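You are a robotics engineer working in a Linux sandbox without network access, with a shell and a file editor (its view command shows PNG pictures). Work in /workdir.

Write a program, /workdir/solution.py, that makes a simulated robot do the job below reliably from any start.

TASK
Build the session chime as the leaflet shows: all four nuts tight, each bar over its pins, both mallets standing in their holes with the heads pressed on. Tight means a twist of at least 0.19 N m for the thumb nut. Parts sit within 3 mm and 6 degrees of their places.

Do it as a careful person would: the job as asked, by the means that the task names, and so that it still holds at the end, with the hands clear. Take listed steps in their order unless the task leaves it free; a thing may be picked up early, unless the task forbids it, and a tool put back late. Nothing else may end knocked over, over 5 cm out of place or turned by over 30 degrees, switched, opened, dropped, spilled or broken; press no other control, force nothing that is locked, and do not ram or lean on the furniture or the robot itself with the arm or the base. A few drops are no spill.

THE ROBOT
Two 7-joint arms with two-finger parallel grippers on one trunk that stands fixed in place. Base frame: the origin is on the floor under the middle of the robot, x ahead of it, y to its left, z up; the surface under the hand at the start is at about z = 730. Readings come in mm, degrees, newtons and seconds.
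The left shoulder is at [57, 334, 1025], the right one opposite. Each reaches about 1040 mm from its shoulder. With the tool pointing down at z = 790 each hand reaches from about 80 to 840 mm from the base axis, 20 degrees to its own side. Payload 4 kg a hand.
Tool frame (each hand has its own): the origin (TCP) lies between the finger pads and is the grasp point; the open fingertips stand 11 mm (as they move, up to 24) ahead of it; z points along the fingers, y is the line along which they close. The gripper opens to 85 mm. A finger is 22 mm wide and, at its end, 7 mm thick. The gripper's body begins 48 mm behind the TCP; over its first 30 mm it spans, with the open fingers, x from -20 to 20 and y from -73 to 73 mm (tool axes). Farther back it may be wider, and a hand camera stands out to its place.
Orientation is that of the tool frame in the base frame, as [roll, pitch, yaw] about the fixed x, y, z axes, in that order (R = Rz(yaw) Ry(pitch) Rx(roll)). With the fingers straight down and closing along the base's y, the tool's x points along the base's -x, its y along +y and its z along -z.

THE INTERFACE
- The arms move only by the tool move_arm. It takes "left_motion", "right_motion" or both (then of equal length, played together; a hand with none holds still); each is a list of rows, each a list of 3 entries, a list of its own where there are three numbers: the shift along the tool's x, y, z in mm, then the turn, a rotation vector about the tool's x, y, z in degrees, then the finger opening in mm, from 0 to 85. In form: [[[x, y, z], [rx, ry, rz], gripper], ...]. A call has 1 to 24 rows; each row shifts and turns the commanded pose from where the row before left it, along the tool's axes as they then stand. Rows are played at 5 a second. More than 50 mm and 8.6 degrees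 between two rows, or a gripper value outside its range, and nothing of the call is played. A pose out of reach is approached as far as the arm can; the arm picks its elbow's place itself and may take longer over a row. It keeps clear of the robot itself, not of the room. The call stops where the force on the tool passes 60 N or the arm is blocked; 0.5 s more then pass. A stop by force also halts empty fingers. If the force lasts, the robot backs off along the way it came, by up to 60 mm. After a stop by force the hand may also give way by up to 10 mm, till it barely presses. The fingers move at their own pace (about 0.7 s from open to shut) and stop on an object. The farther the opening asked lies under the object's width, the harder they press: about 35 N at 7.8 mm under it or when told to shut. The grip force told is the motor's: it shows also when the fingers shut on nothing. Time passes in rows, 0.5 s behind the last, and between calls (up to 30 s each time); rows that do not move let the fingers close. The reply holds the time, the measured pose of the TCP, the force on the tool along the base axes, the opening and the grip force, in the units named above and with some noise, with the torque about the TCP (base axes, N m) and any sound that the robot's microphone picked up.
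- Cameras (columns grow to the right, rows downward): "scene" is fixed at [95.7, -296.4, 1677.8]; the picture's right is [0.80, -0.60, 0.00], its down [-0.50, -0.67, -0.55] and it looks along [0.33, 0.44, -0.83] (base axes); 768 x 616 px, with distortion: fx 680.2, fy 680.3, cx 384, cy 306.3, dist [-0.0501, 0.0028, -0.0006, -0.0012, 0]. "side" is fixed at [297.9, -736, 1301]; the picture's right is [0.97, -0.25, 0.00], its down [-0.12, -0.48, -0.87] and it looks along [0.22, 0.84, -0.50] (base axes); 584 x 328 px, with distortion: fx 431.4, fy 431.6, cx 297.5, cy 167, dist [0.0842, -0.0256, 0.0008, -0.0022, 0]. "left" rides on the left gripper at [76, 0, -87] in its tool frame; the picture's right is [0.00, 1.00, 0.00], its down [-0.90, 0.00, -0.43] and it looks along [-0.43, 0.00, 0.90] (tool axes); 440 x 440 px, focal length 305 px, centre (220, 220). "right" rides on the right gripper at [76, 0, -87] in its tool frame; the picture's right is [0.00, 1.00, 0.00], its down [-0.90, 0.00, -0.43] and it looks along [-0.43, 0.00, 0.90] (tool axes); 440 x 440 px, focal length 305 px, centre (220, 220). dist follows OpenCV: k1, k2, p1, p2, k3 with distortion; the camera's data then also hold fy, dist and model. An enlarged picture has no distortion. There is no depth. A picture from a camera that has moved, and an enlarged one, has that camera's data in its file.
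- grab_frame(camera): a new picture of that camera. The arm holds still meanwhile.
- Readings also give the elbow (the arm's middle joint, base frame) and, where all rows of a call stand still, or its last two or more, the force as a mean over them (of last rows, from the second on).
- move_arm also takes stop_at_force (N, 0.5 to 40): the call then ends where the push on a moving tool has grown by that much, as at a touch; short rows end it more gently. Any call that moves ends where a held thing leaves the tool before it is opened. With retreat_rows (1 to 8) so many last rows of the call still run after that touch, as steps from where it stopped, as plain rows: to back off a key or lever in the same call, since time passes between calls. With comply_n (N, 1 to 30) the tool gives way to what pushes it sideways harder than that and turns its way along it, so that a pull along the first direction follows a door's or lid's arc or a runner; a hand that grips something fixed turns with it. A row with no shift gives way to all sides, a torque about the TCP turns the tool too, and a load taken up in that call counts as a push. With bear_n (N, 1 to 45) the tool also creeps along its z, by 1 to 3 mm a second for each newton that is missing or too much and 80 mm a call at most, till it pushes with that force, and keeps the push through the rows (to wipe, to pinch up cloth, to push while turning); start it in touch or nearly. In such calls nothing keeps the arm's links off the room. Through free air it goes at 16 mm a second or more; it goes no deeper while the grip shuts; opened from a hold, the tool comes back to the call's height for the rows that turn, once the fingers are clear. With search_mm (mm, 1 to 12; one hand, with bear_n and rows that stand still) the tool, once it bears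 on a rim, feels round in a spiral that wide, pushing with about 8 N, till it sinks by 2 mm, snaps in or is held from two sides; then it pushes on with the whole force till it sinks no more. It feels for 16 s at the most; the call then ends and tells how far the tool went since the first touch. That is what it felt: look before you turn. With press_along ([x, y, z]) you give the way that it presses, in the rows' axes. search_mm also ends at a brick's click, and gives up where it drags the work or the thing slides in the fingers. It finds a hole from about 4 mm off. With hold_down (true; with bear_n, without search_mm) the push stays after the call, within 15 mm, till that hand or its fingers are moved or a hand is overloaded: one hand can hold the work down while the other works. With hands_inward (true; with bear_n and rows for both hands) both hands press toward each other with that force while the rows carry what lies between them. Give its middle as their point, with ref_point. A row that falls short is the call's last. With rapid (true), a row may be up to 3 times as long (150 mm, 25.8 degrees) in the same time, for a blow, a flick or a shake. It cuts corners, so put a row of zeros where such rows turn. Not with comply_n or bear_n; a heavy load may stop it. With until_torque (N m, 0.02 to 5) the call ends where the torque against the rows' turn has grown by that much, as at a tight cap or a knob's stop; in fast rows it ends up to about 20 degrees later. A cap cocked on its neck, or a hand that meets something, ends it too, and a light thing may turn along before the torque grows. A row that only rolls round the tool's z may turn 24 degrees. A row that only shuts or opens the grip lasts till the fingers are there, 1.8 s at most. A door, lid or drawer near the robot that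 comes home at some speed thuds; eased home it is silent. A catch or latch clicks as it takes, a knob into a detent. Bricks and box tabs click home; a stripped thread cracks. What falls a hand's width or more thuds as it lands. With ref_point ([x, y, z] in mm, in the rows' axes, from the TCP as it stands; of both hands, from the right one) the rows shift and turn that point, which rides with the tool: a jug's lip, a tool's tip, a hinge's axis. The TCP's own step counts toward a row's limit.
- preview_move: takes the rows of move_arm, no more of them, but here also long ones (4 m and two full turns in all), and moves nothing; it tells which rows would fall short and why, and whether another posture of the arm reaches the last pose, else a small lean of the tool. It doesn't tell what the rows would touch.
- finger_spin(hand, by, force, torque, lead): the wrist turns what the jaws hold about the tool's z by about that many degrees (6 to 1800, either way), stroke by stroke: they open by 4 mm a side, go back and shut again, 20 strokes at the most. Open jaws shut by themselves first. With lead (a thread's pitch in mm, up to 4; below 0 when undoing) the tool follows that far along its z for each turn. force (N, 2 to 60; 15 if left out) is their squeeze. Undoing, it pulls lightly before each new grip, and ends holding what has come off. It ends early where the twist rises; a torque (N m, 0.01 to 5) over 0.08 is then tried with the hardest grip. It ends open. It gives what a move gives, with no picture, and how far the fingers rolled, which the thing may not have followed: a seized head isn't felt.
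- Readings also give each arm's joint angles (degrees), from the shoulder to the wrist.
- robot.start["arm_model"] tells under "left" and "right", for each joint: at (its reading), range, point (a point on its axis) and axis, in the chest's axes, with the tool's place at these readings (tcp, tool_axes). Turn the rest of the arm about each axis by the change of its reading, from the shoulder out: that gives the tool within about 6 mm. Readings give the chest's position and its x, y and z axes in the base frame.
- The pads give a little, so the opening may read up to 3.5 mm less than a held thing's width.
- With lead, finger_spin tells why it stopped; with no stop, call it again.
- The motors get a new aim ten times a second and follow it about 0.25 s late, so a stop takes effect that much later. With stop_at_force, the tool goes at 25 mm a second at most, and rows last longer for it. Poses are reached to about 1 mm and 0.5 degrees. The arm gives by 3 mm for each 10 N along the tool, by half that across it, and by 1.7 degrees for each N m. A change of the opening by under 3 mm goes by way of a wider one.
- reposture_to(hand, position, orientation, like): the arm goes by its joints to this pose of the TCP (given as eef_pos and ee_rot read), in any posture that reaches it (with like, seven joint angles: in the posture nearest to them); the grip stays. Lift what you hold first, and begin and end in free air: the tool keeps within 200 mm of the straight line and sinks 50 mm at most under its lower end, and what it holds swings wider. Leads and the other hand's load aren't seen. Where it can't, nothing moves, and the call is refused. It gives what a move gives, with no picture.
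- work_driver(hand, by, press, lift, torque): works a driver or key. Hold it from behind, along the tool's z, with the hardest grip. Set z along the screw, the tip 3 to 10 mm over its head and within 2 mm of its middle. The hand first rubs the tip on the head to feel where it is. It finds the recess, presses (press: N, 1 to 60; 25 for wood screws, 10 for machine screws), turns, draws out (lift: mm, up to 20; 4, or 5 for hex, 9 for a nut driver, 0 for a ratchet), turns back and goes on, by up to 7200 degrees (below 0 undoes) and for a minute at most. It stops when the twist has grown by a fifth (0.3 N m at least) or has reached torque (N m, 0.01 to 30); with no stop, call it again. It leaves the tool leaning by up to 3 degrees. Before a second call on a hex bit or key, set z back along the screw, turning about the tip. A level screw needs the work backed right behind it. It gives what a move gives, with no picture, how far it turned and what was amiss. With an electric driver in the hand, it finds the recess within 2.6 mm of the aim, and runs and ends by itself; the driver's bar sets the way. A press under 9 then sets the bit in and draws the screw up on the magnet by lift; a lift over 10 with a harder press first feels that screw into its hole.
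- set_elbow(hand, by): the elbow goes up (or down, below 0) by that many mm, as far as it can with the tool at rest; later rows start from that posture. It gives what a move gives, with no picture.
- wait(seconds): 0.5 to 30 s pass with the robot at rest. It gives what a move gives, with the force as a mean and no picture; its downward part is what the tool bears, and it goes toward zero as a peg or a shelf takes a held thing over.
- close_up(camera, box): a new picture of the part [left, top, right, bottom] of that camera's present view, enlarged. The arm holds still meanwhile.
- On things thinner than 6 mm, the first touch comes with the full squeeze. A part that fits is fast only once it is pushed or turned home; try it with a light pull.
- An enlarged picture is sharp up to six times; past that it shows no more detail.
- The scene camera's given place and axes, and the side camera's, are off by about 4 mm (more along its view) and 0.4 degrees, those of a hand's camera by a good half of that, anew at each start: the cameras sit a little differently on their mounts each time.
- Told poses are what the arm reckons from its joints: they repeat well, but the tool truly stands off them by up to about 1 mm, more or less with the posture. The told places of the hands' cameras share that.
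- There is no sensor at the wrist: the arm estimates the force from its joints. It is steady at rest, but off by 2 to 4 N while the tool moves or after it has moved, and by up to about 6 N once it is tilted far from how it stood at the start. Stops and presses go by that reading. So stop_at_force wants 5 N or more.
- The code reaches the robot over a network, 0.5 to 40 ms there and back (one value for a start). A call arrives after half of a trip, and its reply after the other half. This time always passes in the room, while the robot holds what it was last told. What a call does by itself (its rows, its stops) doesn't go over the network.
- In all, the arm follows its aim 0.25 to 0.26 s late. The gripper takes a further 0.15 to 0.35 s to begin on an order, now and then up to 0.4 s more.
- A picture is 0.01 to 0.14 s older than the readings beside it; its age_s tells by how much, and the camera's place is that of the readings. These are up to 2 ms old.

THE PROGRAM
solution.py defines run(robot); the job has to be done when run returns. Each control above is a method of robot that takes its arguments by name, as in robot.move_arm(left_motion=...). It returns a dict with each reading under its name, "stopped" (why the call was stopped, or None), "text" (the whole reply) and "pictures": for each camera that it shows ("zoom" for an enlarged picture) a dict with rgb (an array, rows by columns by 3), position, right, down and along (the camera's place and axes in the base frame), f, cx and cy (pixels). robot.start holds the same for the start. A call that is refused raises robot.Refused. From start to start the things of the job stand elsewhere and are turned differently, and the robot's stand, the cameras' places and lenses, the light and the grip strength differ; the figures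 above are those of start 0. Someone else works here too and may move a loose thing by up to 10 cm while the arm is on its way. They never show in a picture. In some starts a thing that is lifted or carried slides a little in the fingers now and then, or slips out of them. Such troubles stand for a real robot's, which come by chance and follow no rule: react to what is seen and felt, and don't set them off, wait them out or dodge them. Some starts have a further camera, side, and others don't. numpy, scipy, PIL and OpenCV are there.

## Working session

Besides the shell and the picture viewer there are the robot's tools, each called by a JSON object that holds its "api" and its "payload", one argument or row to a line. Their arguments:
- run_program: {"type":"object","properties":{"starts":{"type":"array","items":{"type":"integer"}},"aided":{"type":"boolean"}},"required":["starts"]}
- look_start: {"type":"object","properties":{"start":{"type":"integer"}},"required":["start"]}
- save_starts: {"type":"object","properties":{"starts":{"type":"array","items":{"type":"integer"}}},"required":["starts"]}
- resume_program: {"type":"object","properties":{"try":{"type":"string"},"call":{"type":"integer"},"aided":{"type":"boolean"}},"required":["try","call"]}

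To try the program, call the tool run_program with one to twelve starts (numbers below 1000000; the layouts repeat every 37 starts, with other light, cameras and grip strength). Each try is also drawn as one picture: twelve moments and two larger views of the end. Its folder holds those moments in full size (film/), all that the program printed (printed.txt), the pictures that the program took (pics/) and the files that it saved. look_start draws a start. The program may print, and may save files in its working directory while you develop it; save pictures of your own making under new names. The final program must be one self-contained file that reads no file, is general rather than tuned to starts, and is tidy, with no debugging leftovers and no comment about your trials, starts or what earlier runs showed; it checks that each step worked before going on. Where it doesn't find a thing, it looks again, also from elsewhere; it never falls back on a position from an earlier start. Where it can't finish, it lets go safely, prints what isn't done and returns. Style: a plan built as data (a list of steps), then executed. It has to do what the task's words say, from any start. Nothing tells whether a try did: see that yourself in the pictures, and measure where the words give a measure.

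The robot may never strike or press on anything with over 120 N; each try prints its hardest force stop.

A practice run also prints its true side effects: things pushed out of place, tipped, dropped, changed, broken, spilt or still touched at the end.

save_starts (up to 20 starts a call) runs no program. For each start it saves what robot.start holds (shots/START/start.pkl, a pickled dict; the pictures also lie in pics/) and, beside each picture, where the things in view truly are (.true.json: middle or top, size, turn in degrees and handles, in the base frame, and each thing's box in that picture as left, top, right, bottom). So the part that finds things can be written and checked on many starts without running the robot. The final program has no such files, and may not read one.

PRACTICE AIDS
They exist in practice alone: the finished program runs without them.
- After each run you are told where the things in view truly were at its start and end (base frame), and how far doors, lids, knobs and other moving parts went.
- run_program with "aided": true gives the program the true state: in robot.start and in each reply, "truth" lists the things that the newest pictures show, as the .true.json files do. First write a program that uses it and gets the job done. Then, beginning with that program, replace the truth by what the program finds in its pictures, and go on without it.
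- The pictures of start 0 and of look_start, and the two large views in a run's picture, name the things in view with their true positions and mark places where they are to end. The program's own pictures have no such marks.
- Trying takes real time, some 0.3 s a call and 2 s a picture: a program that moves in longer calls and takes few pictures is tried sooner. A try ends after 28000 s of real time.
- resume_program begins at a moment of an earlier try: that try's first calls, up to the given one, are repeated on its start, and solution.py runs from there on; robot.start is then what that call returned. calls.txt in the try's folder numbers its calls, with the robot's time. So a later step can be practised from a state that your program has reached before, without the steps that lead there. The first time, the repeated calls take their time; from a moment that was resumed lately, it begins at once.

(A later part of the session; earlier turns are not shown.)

```bash
cd /workdir && cat src/e_plan.py src/dev.py src/x_fast.py src/x_drop.py
```

```text
# ---------------------------------------------------------------- grips

TILTS = (5, 9, 13, 17, 22, 28, 34, 40, 46, 52, 58)
TWIST_LIMIT, LIFT, LOOK_OVER, PULL = 140.0, 30.0, 60.0, 65.0


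@functools.lru_cache(None)
def hand_solid(opening):
    """The fingertips (the first two blocks), and a little oversize the gripper, camera and wrist."""
    tip, half, knuckle = fingertip(opening), opening / 2, 67 + 0.11 * opening
    fingers = [block(xs, side * (half + vec(0, thickness)), tip - vec(*zs))
               for xs, thickness, zs in (((-11, 11), 7, (0, 9)), ((-11, 11), 14, (9, 38)), ((-16, 16), 33, (35, 56)))
               for side in (-1, 1)]
    return np.vstack(fingers + [block((-21, 21), (-knuckle, knuckle), (-90, min(tip - 54, -42))),
                                block((-42, 42), (-45, 45), (-250, -96)), block((-59, -28), (-24, 24), (-128, -82)),
                                block((40, 104), (-23, 23), (-134, -78)), block((36, 90), (-49, 49), (-180, -138)),
                                block((-54, 54), (-54, 54), (-365, -250))])


class Grip:
    """A way to take hold of a part: held is the part's pose in the tool's frame once it is gripped."""

    def __init__(self, arm, part, R, offset):
        kind, self.arm, self.part = part.kind, arm, part
        jaws = R[:, 1] @ part.pose[:3, :3]
        turn = wrap(heading(jaws) - 90, 180)
        self.skew, self.roll = 0.0 if kind.round else abs(turn), math.degrees(math.asin(abs(jaws[2])))
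        spare = 18 if kind.round else 9 if self.skew < 1 else 16
        self.opening = round((kind.grip + 14 * math.sin(math.radians(self.skew))) / math.cos(math.radians(self.skew)) + spare)
        # Closing turns a part that lies askew till it is flat against the pads.
        grasped = part.pose @ flat(offset, 0, 0, turn)
        tip, asides = fingertip(kind.grip), vec(0, -3, 3, -6, 6, -8, 8, -10, 10, -12, 12)
        places = apply(grasped, (0, 0, -kind.waist)) + (kind.depth - kind.waist - tip) * R[:, 2] + np.outer(asides, R[:, 0])
        lowest = places[:, 2] + (block_corners(hand_solid(kind.grip)[:2]) @ R[2]).min()
        places += np.outer(np.maximum(part.floor + 1.2 - lowest, 0) / R[2, 2], R[:, 2])
        flanks = (apply(grasped, kind.flanks) - places[:, None]) @ R
        covered = (np.abs(flanks[..., 0]) < 11) & (flanks[..., 2] < tip + 0.01)
        bites = covered.reshape(len(places), 2, -1).mean(2).min(1) * kind.band
        best = np.argmax(np.minimum(bites, 8) - 0.15 * np.abs(asides))
        self.bite, self.tool = bites[best], frame(places[best], R)
        self.held = inv(self.tool) @ grasped @ frame((-offset, 0, 0))
        self.relative = inv(part.pose) @ self.tool

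    def cost(self):
        """What speaks against the grip, apart from its tilt and its surroundings."""
        lifted, looking = shifted(self.tool, LIFT * UP), backed(self.tool, self.part.kind.depth + LOOK_OVER)
        if self.bite < (3.6 if self.part.kind in BARS and self.part.on_table else 2.8) or self.skew > 25 or not within_range(self.arm, self.tool, lifted, looking):
            return np.inf
        return 1.5 * self.roll + 0.4 * self.skew + 3 * max(0, 5 - self.bite) + posture_cost(self.arm, self.tool)


def posture_cost(arm, tool):
    posture = arm.posture(tool)
    return (0.12 * max(0, abs(posture.twist) - 45) + 0.25 * max(0, posture.stretch - ARM_SPAN + 25)
            + 0.03 * max(0, -arm.side * tool[1, 3]))


def within_range(arm, *tools):
    return all(arm.reaches(tool) for tool in tools) and abs(arm.twist(tools[0])) < TWIST_LIMIT


def approaches(arm, part):
    """The tool's rotations and offsets along the part that are worth trying, each with a first cost."""
    kind, azimuth = part.kind, arm.azimuth(part.middle)
    line = part.pose[:3, 2 if kind.round else 0]
    ways = [azimuth + aside for aside in range(0, 360, 20)]
    if abs(line[2]) < 0.97:
        ways += [heading(line), heading(-line)]
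    level_jaws = [tool_rotation(toward, lean(toward, tilt)) for toward in ways for tilt in TILTS]
    rotations = []
    for z in [-UP] + [R[:, 2] for R in level_jaws]:
        y = unit(np.cross(z, unit(line * (0, 0, 1)) if abs(line[2]) > 0.997 else line))
        rotations += [np.column_stack([np.cross(y, z) * side, y * side, z]) for side in (-1, 1) if y.any()]
    if abs(line[2]) > 0.997:
        rotations += [tool_rotation(azimuth + yaw) for yaw in range(-135, 136, 15)]
    if kind in BARS and part.on_table:
        rotations += [R @ rot((0, 0, skew)) for R in rotations for skew in (-22, -11, 11, 22)]
        rotations += [R for R in level_jaws if abs(R[:, 1] @ line) < 0.43]
    offsets = (0,) if kind.round else (0, -35, 35, -70, 70) if kind is RAIL else (0, -12, 12, -26, 26)
    tilts = angle_between(np.array(rotations)[:, :, 2], -UP)
    return [(0.5 * tilt + abs(offset) * (0.15 if kind is RAIL else 0.3), R, offset)
            for R, tilt in zip(rotations, tilts)
            if abs(R[:, 1] @ part.pose[:3, 2]) < 0.36 and arm.reaches(frame(part.middle, R), -25 - offsets[-1])
            for offset in offsets]


def pullings(arm, part):
    """Ways to pull a part over the table with the shut fingertips: each is a cost and the tool's first and last pose.

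    Fingertips that press on top of the part shift it. Hooked behind one end of a bar, they turn it toward the arm.
    """
    kind, azimuth, hand = part.kind, arm.azimuth(part.middle), hand_solid(0)
    across = abs(part.pose[:3, 0] @ direction(azimuth + 90))
    spots = [(0, False)] + [(share * kind.length, False) for share in (-0.41, -0.17, 0.17, 0.41) if not kind.round]
    spots += [(share * kind.length, True) for share in (-0.3, 0.3) if kind in BARS and across > 0.4]
    for (offset, hooked), aside, tilt in itertools.product(spots, (0, -10, 10, -20, 20, -30, 30, -45, 45, -70, 70), (0, *TILTS)):
        toward, point = azimuth + aside, apply(part.pose, (offset, 0, hooked * (1.5 - kind.height)))
        while hooked and gap(posed(touching(point, toward, tilt), hand), part.solid) < 5:
            point = point + 3 * direction(toward)
        first = touching(point, toward, tilt)
        if within_range(arm, first, shifted(first, LIFT * UP)) and gap(posed(first, hand), part.solid[1:]) > 1:
            for pull in [-PULL * direction(toward + veer) for veer in ([0] if hooked else [0, -40, 40])]:
                last = touching(point + pull, toward, 0.85 * tilt)
                gain = (apply(part.pose, (offset, 0, 0)) + pull - part.middle) @ direction(azimuth)
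                if within_range(arm, last, shifted(last, LIFT * UP)):
                    yield 0.3 * tilt + 0.2 * abs(aside) + gain - 60 * hooked * across, first, last


def touching(point, toward, tilt):
    """The tool's pose that sets the lowest edge of the shut fingertips on the point."""
    R = tool_rotation(toward, lean(toward, tilt))
    return frame(point - lowest_tip(R), R)


def lowest_tip(R):
    """The lowest point of the shut fingers, from the TCP."""
    tips = block_corners(posed(frame(R=R), hand_solid(0)[:2])).reshape(-1, 3)
    return tips[tips[:, 2] < tips[:, 2].min() + 0.5].mean(0)


def laying(kind, held, upright):
    """The tool's pose that puts the held part on the table, at the origin, upright or on its side; or None."""
    level = tool_rotation(0)
    axis = level @ held[:3, 2]
    top = axis if upright else unit(UP - axis * axis[2])
    if not top.any():
        return None
    turn = swing(top, UP)
    for slack in (0, 8, 16)[:1 if not kind.round else 3 if upright else 2]:
        tool = frame(R=rot(turn - unit(turn) * min(slack, np.linalg.norm(turn))) @ level)
        part = tool @ held
        tilt = math.hypot(*part[:2, 2])
        bottom = (min(part[2, 3], apply(part, (0, 0, -kind.height))[2]) - kind.width / 2 * tilt * (0.6 if upright else 1)
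                  if kind.round else apply(part, kind.corners)[:, 2].min())
        hand = block_corners(posed(tool, hand_solid(kind.grip + 12)))[..., 2].min(1)
        floor = min(bottom, hand[:2].min())
        if bottom - floor < 5 and hand[2:].min() - floor > 3 and hand[4:].min() - floor > 8:
            return shifted(tool, vec(*-apply(part, (0, 0, -kind.height / 2))[:2], TABLE - floor))
    return None


def room(tool, opening, obstacles, standoffs=(0, 25, 60)):
    """The hand's least distance from the obstacles on its way in along its axis."""
    hand = hand_solid(opening)
    return min(min(gap(posed(backed(tool, standoff), hand), obstacles, 10) for standoff in standoffs),
               gap(posed(tool, hand[4:]), TABLE_TOP, 10))


def cheapest(options, extra_cost):
    """The option with the least cost, and that cost. The extra part of it is worked out only as far as it can matter."""
    best, least = None, np.inf
    for cost, option in sorted(options, key=lambda pair: pair[0]):
        if cost >= least:
            break
        total = cost + extra_cost(option, least - cost)
        if total < least:
            best, least = option, total
    return best, least


def crowding(distance, least=0.3):
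    return np.inf if distance < least else 1.5 * max(0, 8 - distance)


def placing(arm, kind, held, goal, rise, obstacles):
    """The best of the part's equivalent poses at the goal for this hold, and its cost."""
    options = []
    for turn in range(0, 360, 15 if kind.round else 180):
        pose = goal @ flat(0, 0, 0, turn)
        tool = pose @ inv(held)
        if within_range(arm, tool, shifted(tool, rise * UP), backed(tool, kind.depth + LOOK_OVER)):
            options.append((posture_cost(arm, tool) + 0.01 * abs(arm.twist(tool)), pose))
    return cheapest(options, lambda pose, _: 0.5 * crowding(room(pose @ inv(held), kind.grip + 5, obstacles), -1))


def aimed(arm, point, distance, yaw, tilt):
    """The tool's pose that shows the point a little above the middle of the hand camera's picture."""
    R = tool_rotation(yaw, tilt)
    camera = frame(R=R) @ arm.told_mount
    return frame(point - distance * camera[:3, :3] @ unit(vec(0, -0.17, 1)) - camera[:3, 3], R)


def raised(arm, tool, height):
    """The pose at that height, moved toward the shoulder or away from it as far as the arm's range asks."""
    tool = frame((*tool[:2, 3], max(height, tool[2, 3])), tool[:3, :3])
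    for _ in range(60):
        posture = arm.posture(tool)
        outward = -1 if posture.stretch > ARM_SPAN else int(posture.cramped())
        if not outward:
            break
        tool = shifted(tool, 5 * outward * direction(arm.azimuth(apply(tool, (0, 0, -WRIST_TO_TCP)))))
    return tool


def safe_way(arm, goal, leaving, solid, obstacles):
    """Goals that lead up, across and down to the goal, as low as clears the obstacles; and by how much.

    The hand has the first of the two shapes on the way up, and the second from there on.
    """
    start, best = arm.aim, (None, -np.inf)
    clearance = lambda poses, shape, enough: min(gap(posed(pose, shape), obstacles, enough) for pose in poses)
    for rise in (0, 15, 30, 50, 75, 105, 140, 180, 230):
        height = max(start[2, 3], goal[2, 3]) + rise
        up, over = raised(arm, start, height), raised(arm, goal, height)
        ends = min(clearance(arm.path(start, up, 20), leaving, 6), clearance(arm.path(over, goal, 20), solid, 6))
        middle = vec(470, np.clip((up[1, 3] + over[1, 3]) / 2, -250, 250), height)
        for turning in ([], [frame(middle, tool_rotation(yaw_and_tilt(end[:3, :3])[0])) for end in (up, over)]):
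            goals = [up] + turning + [over]
            across = [up] + [pose for a, b in zip(goals, goals[1:]) for pose in arm.path(a, b, 20)]
            if not all(arm.posture(pose).passable() for pose in across[1:]):
                continue
            margin = min(clearance(across, solid, 16), 16 + 4 * min(ends - 2, 0))
            if margin >= 16:
                return goals + [goal], margin
            if margin > best[1] + 1:
                best = goals + [goal], margin
    return best


import pickle, time as _time
_LOG=open('log.txt','w'); _T0=_time.time(); _N=[0]; _EL=[0,0]
def log(*a):
    print(*a,file=_LOG,flush=True)
def note(*a):
    log('NOTE',*a); print(f'#{_N[0]}',' '.join(map(str,a))[:90])
def show(T): return np.round(T[:3,3],1).tolist(),np.round(rotvec(T[:3,:3]),1).tolist()
def trace_way(goals,margin): log('  way',*((len(goals),'z %.0f margin %.0f'%(goals[0][2,3],margin)) if goals else ['NONE']))
def extra(t): return [l for l in t.split('\n') if not l.startswith(('time_s','left_','right_','chest','right joints','left joints'))]
def trace(arm,what):
    y,t=yaw_and_tilt(arm.pose[:3,:3]); _EL[0]=max(_EL[0],arm.elbow[1]); _EL[1]=min(_EL[1],arm.elbow[1])
    heard=extra(arm.text) if not arm.stopped else [l for l in arm.text.split('\n') if l.startswith('heard')]
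    log(f'  #{_N[0]} {arm.name[0]}',np.round(arm.position,1).tolist(),'yaw %.1f tilt %.1f'%(y,np.linalg.norm(t)),'F',arm.force.tolist(),'w',arm.width,'el',np.round(arm.elbow).astype(int).tolist(),'j',np.round(arm.joints).astype(int).tolist(),'tw %.0f'%arm.twist(arm.pose),what or '',(arm.stopped or '')[:90],*heard)
class Counted:
    def __init__(s,r):
        s._r=r; s.start=r.start; s.Refused=r.Refused
        if 'truth' in r.start: pickle.dump(r.start['truth'],open('truth.pkl','wb'))
    def __getattr__(s,n):
        f=getattr(s._r,n)
        def g(**k):
            _N[0]+=1
            r=f(**k); s.last=r
            return r
        return g
def dump(view,tag,extra=None):
    pickle.dump(dict(pic=view.picture,tool=view.tool,width=view.opening,hand=view.arm.name,mount=view.arm.told_mount,err=view.arm.mount_error,extra=extra),open(f'v{_N[0]:04d}_{tag}.pkl','wb'))
def finish(b):
    print('fitted',len(b.fitted),'real %.0f s'%(_time.time()-_T0),'cpu %.0f'%_time.process_time(),'elbows %.0f %.0f'%tuple(_EL),'rss',__import__('resource').getrusage(0).ru_maxrss//1000)
def dump_state(b):
    pickle.dump(dict(box=b.box.pose,loose=[(p.kind.name,p.pose) for p in b.loose],fixtures=b.fixtures,clutter=b.clutter,bare=b.bare[::7].astype('f4')),open('state.pkl','wb'))
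def dump_locate(views,kind,place,hidden):
    pickle.dump(dict(n=len(views),kind=kind.name,place=place,hidden=hidden),open(f'l{_N[0]:04d}.pkl','wb'))

_full = Builder.tighten
_DONE=[0]
def _short(self, arm):
    if not _DONE[0]:
        _DONE[0]=1
        _full(self, arm)
        return
    arm.call("finger_spin", by=120, force=20, torque=NUT_TORQUE, lead=NUT_PITCH)
    arm.opening = arm.width
Builder.tighten = _short
_seated=Builder.seated
def _s(self,title,views):
    kind,seat=self.fitted[title]
    if kind is NUT and title[-1]!='1' and seat[2,3]<28: self.fitted[title]=kind,shifted(seat,5.7*UP)
    return _seated(self,title,views)
Builder.seated=_s
TRIES=6
def run(robot):
    robot = Counted(robot)
    builder = Builder(robot)
    builder.get_ready()
    for step in make_plan(builder.box.pose):
        if not builder.carry_out(step):
            note("not done:", step.title)
            builder.missing = []
            if step.kind in (RAIL,) or builder.load: break
    builder.withdraw()
    finish(builder)

import random
def _short(self, arm):
    arm.call("finger_spin", by=120, force=20, torque=NUT_TORQUE, lead=NUT_PITCH)
Builder.tighten = _short
_seated=Builder.seated
def _s(self,title,views):
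    kind,seat=self.fitted[title]
    if kind is NUT and seat[2,3]<28: self.fitted[title]=kind,shifted(seat,5.7*UP)
    return _seated(self,title,views)
Builder.seated=_s
TRIES=7
PEND=[None]
_come=Arm.come_to
def _c(self,poses):
    if PEND[0] is not None and PEND[0][0].load and len(poses)>8:
        b,fr=PEND[0]; PEND[0]=None
        k=int(fr*(len(poses)-2))+1
        if k>20: self.play(poses[:k-8]); poses=poses[k-8:]; k=8
        rows=self.rows(poses[:k+3])
        for r in rows[k-1:]: r[2]=self.width+14
        self.send("move_arm",**{f"{self.name}_motion":rows}); self.aim=self.pose.copy(); self.grip(0)
        log("DROP",b.load.kind.name,show(inv(b.box.pose)@b.load.pose)[0])
        raise Trouble("dropped")
    _come(self,poses)
Arm.come_to=_c
def note(*a): log('NOTE',*a)
P={'rail':0.3,'nut':0.5,'stick':0.5,'head':0.6}
def run(robot):
    robot = Counted(robot)
    b = Builder(robot)
    rnd=random.Random(int(b.arms[0].position.sum()*10)+SEED)
    b.get_ready(); out=[]
    for step in make_plan(b.box.pose):
        drop=rnd.random()<P.get(step.kind.name,0.3); fr=rnd.random()
        PEND[0]=(b,fr) if drop else None
        log("STEP",step.title)
        if not b.carry_out(step):
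            out.append(step.title); log("FAILED",step.title)
            b.missing = []
            try: b.put_back()
            except Trouble as e: log("NOTE",e)
            if step.kind in (RAIL,) or b.load: break
    print(out)
    b.withdraw()
    finish(b)
SEED=1
```

```bash
cd /workdir && sed -n 1,330p src/f_job.py
```

```text
# ---------------------------------------------------------------- the plan

# seat: the part's pose in the box's frame. entry: how far above it the part meets its pins or hole.
# hover: the height from which the hand camera sees both the part and its place.
Step = namedtuple("Step", "title kind seat entry hover")


def make_plan(box):
    """The leaflet's steps in their order."""
    def between(a, b, height):
        return flat(*(vec(*a) + b) / 2, height, heading(vec(*b) - a))

    def from_the_left(points):
        return sorted(points, key=lambda point: -apply(box, (*point, 0))[1])

    rails = [between(*STUDS[i:i + 2], RAIL_HEIGHT) for i in (0, 2)]
    pins = [[apply(rail, (PIN_PITCH * i, 0, 0))[:2] for rail in rails] for i in range(-3, 4)]
    holes, stick_top = from_the_left(MALLET_HOLES), STICK_LENGTH - HOLE_DEPTH
    return ([Step(f"rail {i + 1}", RAIL, seat, STUD_HEIGHT, 28) for i, seat in enumerate(rails)]
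            + [Step(f"thumb nut {i + 1}", NUT, flat(*stud, RAIL_HEIGHT + NUT_HEIGHT), STUD_HEIGHT - RAIL_HEIGHT, 33)
               for i, stud in enumerate(from_the_left(STUDS))]
            + [Step(bar.name, bar, between(*pair, RAIL_HEIGHT + FELT + BAR_HEIGHT), PIN_HEIGHT - FELT, 26)
               for bar, pair in zip(BARS, pins)]
            + [Step(f"mallet stick {i + 1}", STICK, flat(*hole, stick_top), HOLE_DEPTH, 44)
               for i, hole in enumerate(holes)]
            + [Step(f"mallet head {i + 1}", HEAD, flat(*hole, stick_top - TENON + HEAD_HEIGHT), TENON, 42)
               for i, hole in enumerate(holes)])


# ---------------------------------------------------------------- the bench: what is where, and getting about

LANES = {"left": (380, 120), "right": (-360, -110)}


class Bench:
    def __init__(self, robot):
        self.arms = [Arm(robot, name) for name in ("left", "right")]
        self.views = [View(robot.start["pictures"][arm.name], arm) for arm in self.arms]
        self.box = None
        self.loose, self.fitted = [], {}
        self.fixtures, self.clutter, self.bare = NOTHING, NOTHING, None
        self.load = None

    def things(self):
        fitted = [Part(kind, self.box.pose @ pose) for kind, pose in self.fitted.values()]
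        return [self.box] + fitted + self.loose if self.box else []

    def solids(self, without=None):
        return np.vstack([self.fixtures] + [thing.solid for thing in self.things() if thing is not without])

    def other(self, arm):
        return self.arms[arm is self.arms[0]]

    def obstacles(self, arm, without=None):
        return np.vstack([self.solids(without), self.clutter, posed(self.other(arm).rest, hand_solid(85))])

    def park(self, arm):
        if not arm.resting():
            self.move(arm, arm.ready)
            arm.go(arm.rest)

    def travel(self, arm, goal, opening=None):
        """Takes the hand to the goal, with the other one out of the way."""
        self.park(self.other(arm))
        if arm.resting():
            arm.go(arm.ready)
        self.move(arm, goal, opening)

    def move(self, arm, goal, opening=None):
        load = self.load if self.load and self.load.arm is arm else None
        carried, step = (posed(load.held, load.kind.solid), 30) if load else (NOTHING, ROW_SHIFT)
        widest = max(arm.width, opening or 0)
        shapes = [np.vstack([hand_solid(round(width)), carried]) for width in (arm.width, widest)]
        goals, margin = safe_way(arm, goal, *shapes, np.vstack([self.obstacles(arm), TABLE_TOP]))
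        trace_way(goals, margin)
        if margin < 0:
            raise NoWay("there is no free way for the hand")
        arm.raise_elbow()
        if widest > arm.width + 5 and arm.position[2] < TABLE + 200:
            arm.go(goals.pop(0))
        arm.go(*goals, opening=opening, step=step)
        arm.raise_elbow()

    def viewpoint(self, arm, point, distance, twist=0.0):
        """A pose in reach and in the clear from which to see the point, or None."""
        azimuth = arm.azimuth(point)
        for tilt, more in itertools.product((0, 10, -10, 20, -20, 30, 40, 50), (0, 60)):
            tool = aimed(arm, point, distance + more, azimuth + twist, lean(azimuth, tilt))
            if arm.reaches(tool, 8) and gap(posed(tool, hand_solid(85)), self.obstacles(arm)) > 25:
                return tool
        return None

    def look_round(self, arm, point, distance, twists, points=None, opening=85):
        """Pictures of the point from several sides, enlarged round the points if any are given."""
        views = []
        for twist in twists:
            tool = self.viewpoint(arm, point, distance, twist)
            with contextlib.suppress(NoWay):
                if tool is not None:
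                    self.travel(arm, tool, None if self.load else opening)
                    views.append(arm.look(points))
                    dump(views[-1], "round")
        return views

    def nearest_arm(self, point):
        return min(self.arms, key=lambda arm: np.linalg.norm((point - arm.shoulder)[:2]))

    # Looking round

    def scan(self, shift=0.0):
        """Pictures of the whole table from high above it."""
        views = []
        for arm in self.arms:
            outer, inner = LANES[arm.name]
            for x, y, z, tilt in ((460, outer, 1120, 4), (620, outer, 1100, 32), (620, inner, 1100, 32),
                                  (460, inner, 1120, 4)):
                self.travel(arm, frame((x + shift / 2, y - shift * arm.side, z), tool_rotation(0, lean(0, tilt))), 85)
                views.append(arm.look())
                dump(views[-1], "survey")
        return views

    def box_views(self, arm, twists):
        return [view for end, turns in ((-150, twists), (150, twists[::-1]))
                for view in self.look_round(arm, apply(self.box.pose, (end, 0, 0)), 290, turns,
                                            apply(self.box.pose, corners((end - 45, end + 45), (-62, 62), (0,))), PAD_OPENING)]

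    def calibrate(self, arm):
        """Corrects the arm's camera by the box; returns the box's pose as that arm sees it."""
        views = self.box_views(arm, (-80, 80))
        pads = arm.look(apply(arm.pose, corners((11,), (-28, 28), (-15, 21))), 4)
        dump(pads, "fing")
        guesses = [self.box.pose @ flat(0, 0, 0, flip) for flip in (0, 180)]
        fits = [[fit([view], box_edges, guess, (10, 10, 0, 0, 0, 0), 1.5, (8, 8, 4, 0.3, 0.3, 1.5)) for view in views]
                for guess in guesses]
        flip = np.argmax([sum(share for _, share in way) for way in fits])
        good = [(view, pose) for view, (pose, share) in zip(views, fits[flip]) if share > 0.6]
        log("calibration", arm.name, [[round(float(fit[1]), 2) for fit in way] for way in fits])
        if len(good) < 2:
            raise Trouble("the box is not where it was seen")
        return fit_mount(arm, pads, good, guesses[flip])

    def survey(self, shift=0.0):
        """Finds the box, calibrates both hands on it and takes stock of the parts."""
        self.views += self.scan(shift)
        pose, share = find_box(self.views)
        if share < 0.25:
            raise Trouble("the box was not found")
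        self.box = Part(BOX, pose)
        self.take_stock()
        seen = {}
        for arm in self.arms[::-1]:
            seen[arm] = self.box.pose = self.calibrate(arm)
        along = sum(pose[:3, 0] for pose in seen.values())
        self.box.pose = flat(*np.mean([pose[:2, 3] for pose in seen.values()], 0), TABLE + BOX_HEIGHT, heading(along))
        for arm, pose in seen.items():
            arm.correct(pose[:3, 3] - self.box.pose[:3, 3])
            log("box", arm.name, show(pose), "bias", arm.bias.round(2))
        self.take_stock()
        if len(self.loose) < sum(KIT.values()):
            self.views += self.scan(shift + 70)
            self.take_stock()

    def take_stock(self):
        self.loose, chart = find_parts(self.views, WORK_AREA, KIT, self.box.solid)
        self.fixtures = np.vstack([find_leaflet(self.views, chart), supports(self.loose)])
        self.clutter, self.bare = find_clutter(self.views, chart, self.solids())
        log("stock", len(self.loose), [(p.kind.name[:4], *p.pose[:3, 3].round().astype(int).tolist(), round(float(p.merit), 2)) for p in self.loose])
        dump_state(self)

    def search(self, kind, point):
        """Looks for a part that is not where it was: round the point first, then all over the table."""
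        point = vec(*point[:2], TABLE)
        views = self.look_round(self.nearest_arm(point), point, 400, (-100, 0, 100))
        if self.examine(views, (point[0] - 260, point[0] + 260, point[1] - 260, point[1] + 260), kind):
            return
        if not self.examine(views + self.scan(), WORK_AREA, kind):
            raise Trouble(f"a {kind.name} was not found")

    def examine(self, views, area, kind):
        """Takes a close look at the likely places in the pictures; True if the part lies at one."""
        size = 14 + np.linalg.norm(kind.corners[0] * (1, 1, 0.75))
        best, most = None, kind.sure
        for place in glimpses(views, area, kind, self.things())[:5] if views else []:
            spot = place[:3, 3]
            near = self.look_round(self.nearest_arm(spot), spot, 200 + size / 2, (-110, 0, 110),
                                   spot + size * corners((-0.8, 0.8), (-0.8, 0.8), (0,)))
            if len(near) < 2:
                continue
            dump_locate(near, kind, place, self.solids())
            part, share = locate(near, kind, place, self.solids())
            log("LOCATE", kind.name, "%.2f" % share, show(part.pose), "middle", part.middle.round(1), "tilt %.0f" % angle_between(part.pose[:3, 2], UP))
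            if share > most:
                best, most = part, share
            if most > kind.sure + 0.15:
                break
        if best:
            self.loose.append(best)
        return best is not None

    # The box

    def chime_edges(self):
        """The model of the box with the parts that are fitted to it."""
        parts = [Part(BOX, np.eye(4))] + [Part(kind, pose) for kind, pose in self.fitted.values()]

        @functools.lru_cache(None)
        def edges(*eye):
            rows = []
            for part in parts:
                own = turned(part.kind.edges, part.pose)(vec(*eye))
                others = np.vstack([NOTHING] + [other.solid for other in parts[1:] if other is not part])
                if part.kind in (BOX, RAIL):
                    rows.append(own[~shaded(own[:, :3], vec(*eye), others)])
            return np.vstack(rows)
        return lambda eye: edges(*np.round(eye / 5) * 5)

    def box_in(self, view, hidden):
        """The box's pose as this close picture shows it."""
        pose, share = fit([view], self.chime_edges(), self.box.pose, (3, 3, 0, 0, 0, 0), 1.0,
                          (1.0, 1.0, 0.25, 0, 0, 0.15), hidden)
        log("box check %.2f" % share, show(inv(self.box.pose) @ pose))
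        if share < BOX.sure:
            raise BoxMoved("the box is not where it was")
        return pose

    def find_box_again(self, arm):
        views = self.look_round(arm, self.box.pose[:3, 3], 330, (-60, 60))
        model = self.chime_edges()
        hidden = np.vstack([NOTHING] + [posed(view.tool @ self.load.held, self.load.kind.solid) for view in views if self.load])
        guesses = [sweep(views, model, self.box.pose @ flat(x, y, 0, yaw), (36, 36, 0, 0, 0, 4), 4, hidden)
                   for x, y, yaw in corners((0, -70, 70), (0, -70, 70), (0, -9, 9, -18, 18))]
        pose, share = max((refine(views, model, guess, (5, 5, 0.25, 0, 0, 3), 5, hidden) for guess in guesses),
                          key=lambda fit: fit[1])
        log("BOX AGAIN %.2f" % share, show(inv(self.box.pose) @ pose))
        if share > 0.4:
            self.box.pose = flat(*pose[:2, 3], TABLE + BOX_HEIGHT, heading(pose[:, 0]))


# ---------------------------------------------------------------- the work

class Load:
    """A part in a hand, with its pose in the tool's frame and the pose from which it was taken."""

    def __init__(self, arm, kind, held):
        self.arm, self.kind, self.held = arm, kind, held
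        self.origin = self.pose

    @property
    def pose(self):
        return self.arm.pose @ self.held

    def in_hand(self):
        return self.kind.grip - 5 < self.arm.width < self.kind.grip + 7


NUT_TORQUE, PROOF_TORQUE, NUT_PITCH, NUT_TURN = 0.27, 0.23, 1.0, 2150.0
TRIES = 12
# Where a part does not go in at once, it is tried a little beside: along, across and turned.
PROBES = [(0, 0, 0), (0, 0, 0), (1.6, 0, 0), (-1.6, 0, 0), (0, 1.6, 0), (0, -1.6, 0), (0, 0, 0.6), (0, 0, -0.6)]


class Builder(Bench):
    def __init__(self, robot):
        super().__init__(robot)
        self.missing = []

    def get_ready(self):
        """Surveys the table, from other places if need be; False if that does not succeed."""
        for shift in (0, 70, -60):
            try:
                for arm in self.arms:
                    if not shift:
                        arm.reposture(arm.ready)
                    arm.unwind()
                self.survey(shift)
                return True
            except Trouble as trouble:
                note(f"survey: {trouble}")
        return False

    def withdraw(self):
        """Puts back what is still held and takes both hands out of the way."""
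        for action in [self.put_back] + [functools.partial(self.park, arm) for arm in self.arms]:
            try:
                action()
            except Trouble as trouble:
                note(f"withdrawing: {trouble}")

    def carry_out(self, step):
        """Works at the step till its part is seen in its place; False if that does not come about."""
        trouble = None
        for _ in range(TRIES):
            try:
                if trouble:
                    trouble, last = None, trouble
                    self.recover(step, last)
                if step.title not in self.fitted:
                    if not self.load:
                        self.fetch(step)
                    if self.goal_for(self.load, step)[0] is None:
                        self.set_down(step)
                        continue
                    self.place(step)
                self.inspect(step)
                return True
            except Trouble as new:
                note(f"{step.title}: {new}")
                trouble = new
        return False

    def recover(self, step, trouble):
        load = self.load
        if load and not load.in_hand():
            self.missing.append((load.kind, load.pose[:3, 3]))
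            self.load = None
        for arm in self.arms:
            if isinstance(trouble, NoWay) and arm.position[2] < TABLE + 200:
                arm.feel(-40 * arm.aim[:3, 2], step=4)
            arm.unwind()
        if isinstance(trouble, BoxMoved):
            self.find_box_again(load.arm)
        elif self.load and load.kind is not STICK:
            self.set_down(step)

    def fetch(self, step):
        self.restock(step.kind)
        grip = self.choose_grip(step)
        if grip is None:
```

```bash
cd /workdir && sed -n 330,660p src/f_job.py
```

```text
        if grip is None:
            self.pull_nearer(step.kind)
            raise Trouble(f"the {step.kind.name} had to be pulled into reach")
        self.pick_up(grip)

    def restock(self, kind):
        """Looks for the parts that were lost, and for one of this kind if none is known."""
        if not self.missing and all(part.kind is not kind for part in self.loose):
            self.missing.append((kind, self.box.pose[:3, 3]))
        while self.missing:
            self.search(*self.missing.pop())

    # Choosing

    def goal_for(self, load, step):
        """The pose in which the load can be put on its seat as it is held, or None; and the cost."""
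        if step.kind is NUT and (np.hypot(*load.held[:2, 3]) > 1.8 or angle_between(load.held[:3, 2], -UP) > 3):
            return None, np.inf
        return placing(load.arm, step.kind, load.held, self.box.pose @ step.seat, step.hover, self.obstacles(load.arm))

    def detour(self, grip):
        """The cost of putting the part down again to take it with a better grip."""
        kind = grip.part.kind
        if kind is not STICK and laying(kind, grip.held, True) is not None:
            return 45
        upside_down = kind.round and grip.part.pose[2, 2] < -0.5
        return 90 if upside_down and laying(kind, grip.held, False) is not None else np.inf

    def choose_grip(self, step):
        goal = apply(self.box.pose, step.seat[:3, 3])
        parts = [part for part in self.loose if part.kind is step.kind]
        options = [(cost + 0.02 * np.linalg.norm(part.middle - goal) - 100 * part.strayed, (arm, part, R, offset))
                   for part in parts for arm in self.arms for cost, R, offset in approaches(arm, part)]
        obstacles = functools.lru_cache(None)(self.obstacles)

        def extra_cost(option, bound):
            grip = Grip(*option)
            cost = grip.cost()
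            if cost < bound:
                cost += crowding(room(grip.tool, grip.opening, obstacles(grip.arm, grip.part)))
            if cost < bound:
                cost += min(self.goal_for(Load(grip.arm, step.kind, grip.held), step)[1], self.detour(grip))
            return cost

        option, cost = cheapest(options, extra_cost)
        if option is None:
            return None
        grip = Grip(*option)
        log("GRIP", step.title, grip.arm.name, show(grip.part.pose), "cost %.0f tilt %.0f roll %.0f skew %.0f bite %.1f off %.0f of %d" % (cost, angle_between(grip.tool[:3, 2], -UP), grip.roll, grip.skew, grip.bite, option[3], len(options)))
        return grip

    # Picking up

    def sight(self, arm, part, reach):
        """Measures a loose part from close by."""
        view = arm.look(apply(part.pose, part.kind.corners), reach + 5)
        dump(view, "sight", (part.kind.name, part.pose))
        pose, share = match([view], part, reach, 1.0, self.solids(part))
        log("sight %.2f" % share, show(inv(part.pose) @ pose))
        if share < part.kind.sure * (0.7 if part.strayed else 1):
            raise Trouble(f"the {part.kind.name} is not where it was")
        part.pose = pose

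    def pull_nearer(self, kind):
        """Drags a part that cannot be gripped where it lies a little way over the table."""
        options = [(cost, (arm, part, first, last)) for part in self.loose if part.kind is kind and part.on_table
                   for arm in self.arms for cost, first, last in pullings(arm, part)]

        def extra_cost(option, _):
            arm, part, first, last = option
            obstacles, dragged = self.obstacles(arm, part), shifted(part.pose, (last - first)[:3, 3] * (1, 1, 0))
            poses = [shifted(first, LIFT * UP), first, *arm.path(first, last, 25), shifted(last, LIFT * UP)]
            spare = gap(posed(dragged, kind.solid), obstacles, 70)
            return (crowding(min(room(pose, 0, obstacles, (0,)) for pose in poses), 2)
                    + crowding(spare, 2) + 0.7 * (70 - spare))

        option, _ = cheapest(options, extra_cost)
        if option is None:
            raise Trouble(f"no {kind.name} can be reached")
        arm, part, first, last = option
        log("PULL", kind.name, arm.name, show(part.pose), "tilt %.0f" % angle_between(first[:3, 2], -UP), first[:3, 3].round(), last[:3, 3].round())
        self.travel(arm, shifted(first, LIFT * UP), 0)
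        self.loose.remove(part)
        self.missing.append((kind, part.middle + (last - first)[:3, 3] / 2))
        arm.settle(shifted(first, 6 * UP), [(0, 0, 20)], 1.5)
        hooked = first[2, 3] + lowest_tip(first[:3, :3])[2] < TABLE + 3
        touched = arm.feel((first[2, 3] - arm.position[2] - (0 if hooked else 11)) * UP, step=1.5)
        if touched != hooked:
            pressed = (arm.position[2] - first[2, 3] - 1.5) * touched * UP
            arm.play([shifted(pose, pressed) for pose in [first, first, *arm.path(first, last, 4), last]], stop_at_force=30)
        arm.go(shifted(arm.aim, LIFT * UP), step=10)

    def pick_up(self, grip):
        arm, part, kind = grip.arm, grip.part, grip.part.kind
        self.travel(arm, backed(grip.tool, kind.depth + LOOK_OVER), grip.opening)
        try:
            self.grasp(grip)
        except Trouble:
            self.load = None
            self.missing.append((kind, part.middle))
            arm.grip(grip.opening)
            arm.go(backed(arm.aim, kind.depth + 14))
            raise
        finally:
            self.loose.remove(part)
        arm.go(shifted(arm.aim, (LIFT - 12) * UP), step=12)
        self.measure_load(roll=grip.roll, slide=6 + 0.3 * grip.skew)

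    def grasp(self, grip):
        """Closes in on the part under the hand camera's eye, grips it and lifts it free."""
        arm, part, kind = grip.arm, grip.part, grip.part.kind
        self.sight(arm, part, 8)
        standoff = kind.depth + 14
        arm.go(backed(part.pose @ grip.relative, standoff), step=20)
        self.sight(arm, part, 3)
        tool = part.pose @ grip.relative
        arm.settle(backed(tool, standoff), [(0, 0, 20)], 0.45 if kind is NUT else 0.9)
        arm.close_in(tool)
        self.sight(arm, part, 2)
        self.load = Load(arm, kind, inv(arm.pose) @ part.pose @ grip.relative @ grip.held)
        arm.grip(0)
        if not self.load.in_hand():
            raise Trouble("the fingers did not close on the part")
        if arm.feel(12 * UP, 20, step=4):
            raise Trouble("the part did not come up")

    def measure_load(self, also=(), roll=0.0, slide=5.0):
        """Finds how the part lies in the hand now; the picture also shows the given points."""
        load = self.load
        if not load.in_hand():
            raise Trouble("the part slipped out")
        view = load.arm.look(np.vstack([apply(load.pose, load.kind.corners), *also]), 12)
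        dump(view, "held", (load.kind.name, load.held))
        # The part can slide and swivel between the pads, so it is fitted in the frame of their middle.
        pads = view.tool @ frame((0, 0, fingertip(load.kind.grip) - load.kind.band / 2))
        attitude = inv(pads) @ view.tool @ load.held
        model = turned(load.kind.edges, attitude)
        for spans, step, loose in (((slide, 0, 3, roll, 4, 1.4), 1.0, (0.5 + slide / 10, 0.5, 0.6, 0.6 + roll, 0.7, 0.6)),
                                   ((24, 0, 12, 0, 24, 8), 2.5, (8, 0.7, 5, 1.5 + roll, 8, 3))):
            pose, share = fit([view], model, pads, spans, step, loose)
            log("held %.2f" % share, show(inv(pads) @ pose), "H", show(inv(view.tool) @ pose @ attitude)[0])
            if share > load.kind.sure:
                load.held = inv(view.tool) @ pose @ attitude
                return view
        raise Trouble("cannot tell how the part lies in the hand")

    # Putting down

    def let_go(self):
        arm, kind = self.load.arm, self.load.kind
        self.load = None
        arm.grip(kind.grip + (12 if kind.round else 5))
        arm.go(backed(arm.aim, kind.depth + 8), step=8)
        arm.go(backed(arm.aim, LOOK_OVER - 8), opening=45)

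    def put_back(self):
        load = self.load
        if load and load.in_hand():
            over = shifted(load.origin @ inv(load.held), LIFT * UP)
            self.travel(load.arm, over)
            load.arm.settle(over, apply(load.held, load.kind.mouths))
            load.arm.feel(-(LIFT + 4) * UP, 6)
            self.let_go()

    def set_down(self, step):
        """Puts the load on a bare spot from which it can be taken to its seat with a better grip."""
        load, kind = self.load, self.load.kind
        arm, obstacles = load.arm, self.obstacles(load.arm)
        upright = laying(kind, load.held, True) is not None
        laid = laying(kind, load.held, upright)
        if laid is None:
            raise Trouble("the part cannot be put down as it is held")
        above = lambda point, height, yaw=0: frame(point + height * UP, tool_rotation(yaw))
        goal = apply(self.box.pose, step.seat[:3, 3])
        takers = [other for other in self.arms if other.reaches(above(goal, 80))] or [self.nearest_arm(goal)]
        spots = self.bare[(np.round(self.bare[:, :2] / CELL) % 15 == 0).all(1)] * (1, 1, 0)
        options = [(np.linalg.norm((spot - arm.position)[:2]) + 0.3 * np.linalg.norm((spot - goal)[:2]) + abs(turn),
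                    flat(*spot, arm.twist(arm.pose) + arm.azimuth(spot) + turn) @ laid)
                   for spot in spots
                   if spot[0] > 310 and abs(spot[1]) < 400 and any(other.reaches(above(spot, TABLE + 100), 25) for other in takers)
                   for turn in range(-150, 181, 30)]

        def extra_cost(tool, bound):
            part = Part(kind, tool @ load.held)
            regrips = [above(part.middle, 20, heading(part.pose[:, 0]) + turn) for turn in (0, 180)]
            fine = (within_range(arm, tool, shifted(tool, LIFT * UP))
                    and gap(part.solid, obstacles, 70) > (32 if upright else 65)
                    and all(gap(posed(regrip, hand_solid(45)), obstacles) > 12 for regrip in regrips)
                    and room(tool, kind.grip + 12, obstacles) > 4
                    and apply(part.pose, kind.corners)[:, 0].min() > 260)
            return 4 * posture_cost(arm, tool) if fine else np.inf

        tool, _ = cheapest(options, extra_cost)
        if tool is None:
            raise Trouble("no free spot on the table")
        log("SET DOWN", show(tool @ load.held), "upright" if upright else "on its side")
        self.travel(arm, shifted(tool, 22 * UP))
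        arm.feel(-26 * UP, 6)
        if not load.in_hand():
            raise Trouble("the part slipped out")
        axis = UP if upright else unit(load.pose[:3, 2] * (1, 1, 0))
        middle = vec(*Part(kind, load.pose).middle[:2], TABLE + (kind.height if upright else kind.width) / 2)
        self.loose.append(Part(kind, frame(middle + kind.height / 2 * axis, rot(swing(load.pose[:3, 2], axis)) @ load.pose[:3, :3])))
        self.let_go()

    def seat_now(self, step, view):
        """The seat's pose as this picture shows it."""
        hidden = posed(self.load.pose, step.kind.solid)
        if step.kind is not HEAD:
            return self.box_in(view, hidden) @ step.seat
        foot = self.box.pose @ step.seat @ frame((0, 0, TENON - HEAD_HEIGHT - STICK_LENGTH + HOLE_DEPTH))
        standing = frame((0, 0, STICK_LENGTH - HOLE_DEPTH))
        pose, share = fit([view], turned(stick_edges, standing), foot, (2, 2, 0, 2, 2, 0), 0.8, (1, 1, 0.25, 1.2, 1.2, 0),
                          np.vstack([hidden, self.box.solid]))
        log("stick %.2f" % share, show(inv(foot) @ pose), "top", show(inv(foot @ standing) @ pose @ standing)[0])
        if share < STICK.sure:
            raise BoxMoved("the stick is not where it was")
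        return frame(apply(pose @ standing, (0, 0, -TENON)) + HEAD_HEIGHT * UP, self.box.pose[:3, :3])

    def place(self, step):
        load, kind = self.load, step.kind
        arm = load.arm
        goal = self.goal_for(load, step)[0]
        turn = inv(self.box.pose @ step.seat) @ goal
        self.travel(arm, shifted(goal @ inv(load.held), step.hover * UP))
        for along, across, yaw in PROBES[:6 if kind.round else None]:
            place = apply(goal, corners((-20, 20), (-20, 20), (-kind.height - (45 if kind is HEAD else 0),)))
            view = self.measure_load([place])
            goal = self.seat_now(step, view) @ turn
            if self.goal_for(load, step)[0] is None:
                raise Trouble("the part has slid too far in the fingers")
            tool = goal @ flat(along, across, 0, yaw) @ inv(load.held)
            arm.settle(shifted(tool, (step.entry + 3) * UP), apply(load.held, kind.mouths))
            if self.insert(step, tool):
                break
            arm.go(shifted(arm.aim, (tool[2, 3] + step.hover - arm.aim[2, 3]) * UP), step=8)
        else:
            raise Trouble("the part does not go onto its seat")
        if kind is NUT:
            self.tighten(arm)
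        home = kind is not HEAD or self.press(arm, 14) or self.press(arm, 18)
        self.fitted[step.title] = kind, inv(self.box.pose) @ goal
        self.let_go()
        if not home:
            self.press_on_top(arm, goal)

    def insert(self, step, tool):
        """Lowers the part till it rests; True if it went in."""
        arm, kind = self.load.arm, step.kind
        rest = {NUT: step.entry - 2, HEAD: step.entry - 6}.get(kind, 0.0)
        arm.sounds = ""
        arm.feel((tool[2, 3] + rest - 5 - arm.aim[2, 3]) * UP, step=1.2 if kind in (NUT, HEAD) else 2.0)
        if not self.load.in_hand():
            raise Trouble("the part slipped out")
        left = arm.position[2] - tool[2, 3] - rest
        log("INSERT left %.1f" % left, (arm.position - tool[:3, 3])[:2].round(2))
        return left < (1.5 if kind is NUT else 3.0)

    def press(self, arm, force, depth=8.0):
        """Pushes a head down its stick; True if it has snapped on. The arm itself gives way as well."""
        distance = depth + 0.7 * force
        arm.feel(-distance * UP, force, step=distance / 20)
        log("PRESS", force, arm.sounds)
        return "snap" in arm.sounds

    def press_on_top(self, arm, head):
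        """Pushes the head home with the tips of the shut fingers."""
        R = arm.aim[:3, :3]
        arm.go(frame(head[:3, 3] + 14 * UP - lowest_tip(R), R), opening=0, step=10)
        self.press(arm, 28, 16)
        arm.go(backed(arm.aim, LOOK_OVER), opening=45)

    def tighten(self, arm):
        """Runs the nut down and proves it tight with a second twist, or else takes it off again."""
        turned = 0.0
        for torque in [NUT_TORQUE] * 3 + [PROOF_TORQUE] * 2:
            arm.call("finger_spin", by=900, force=20, torque=torque, lead=NUT_PITCH)
            turned += abs(arm.reply["fingers rolled"])
            if arm.stopped:
                break
        log("SPIN", turned, arm.stopped)
        if arm.stopped and turned > 0.7 * NUT_TURN:
            arm.call("finger_spin", by=240, force=20, torque=PROOF_TORQUE, lead=NUT_PITCH)
            log("PROOF", arm.reply["fingers rolled"], arm.stopped)
            if arm.stopped:
                return
        for _ in range(3):
            arm.call("finger_spin", by=-900, force=30, lead=-NUT_PITCH)
            if self.load.in_hand():
                break
        arm.grip(0)
        arm.feel(15 * UP, 15)
        raise Trouble("the nut did not run down its stud")

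    # Checking

    def seated(self, title, views):
        """Whether the pictures show the step's part in its place."""
        kind, seat = self.fitted[title]
        goal = self.box.pose @ seat
        pose, share = fit(views, kind.edges, goal, (3, 3, 3 if kind.round else 0, 0, 0, 0), 1.0,
                          (2, 2, 2, 1.5, 1.5, 0 if kind.round else 1), self.solids())
        off = (inv(goal) @ pose)[:3, 3]
        log("PLACED", title, len(views), "%.2f" % share, show(inv(goal) @ pose))
        return share > kind.sure and np.hypot(*off[:2]) < (4 if kind is HEAD else 3) and off[2] < (6 if kind is STICK else 3)

    def inspect(self, step):
        """Checks that the part sits in its place, from more sides if the first look leaves a doubt."""
        goal = self.box.pose @ step.seat
        points = apply(goal, step.kind.corners)
        arm = min(self.arms, key=lambda arm: np.linalg.norm(arm.position - goal[:3, 3]))
        view = arm.look(points, 10)
        dump(view, "placed", (step.kind.name, goal))
        if self.seated(step.title, [view]):
            return
        if not self.seated(step.title, self.look_round(arm, goal[:3, 3], 190, (-90, 0, 90), points)):
            del self.fitted[step.title]
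            self.missing.append((step.kind, goal[:3, 3]))
            raise Trouble("the part does not sit in its place")


def run(robot):
    robot = Counted(robot)
    builder = Builder(robot)
    if builder.get_ready():
        undone = list(itertools.dropwhile(builder.carry_out, make_plan(builder.box.pose)))
        note("Not done: " + ", ".join(step.title for step in undone) if undone else "The chime is built.")
    else:
        note("Not done: the whole chime, as its box was not found.")
    builder.withdraw()
    finish(builder)
```

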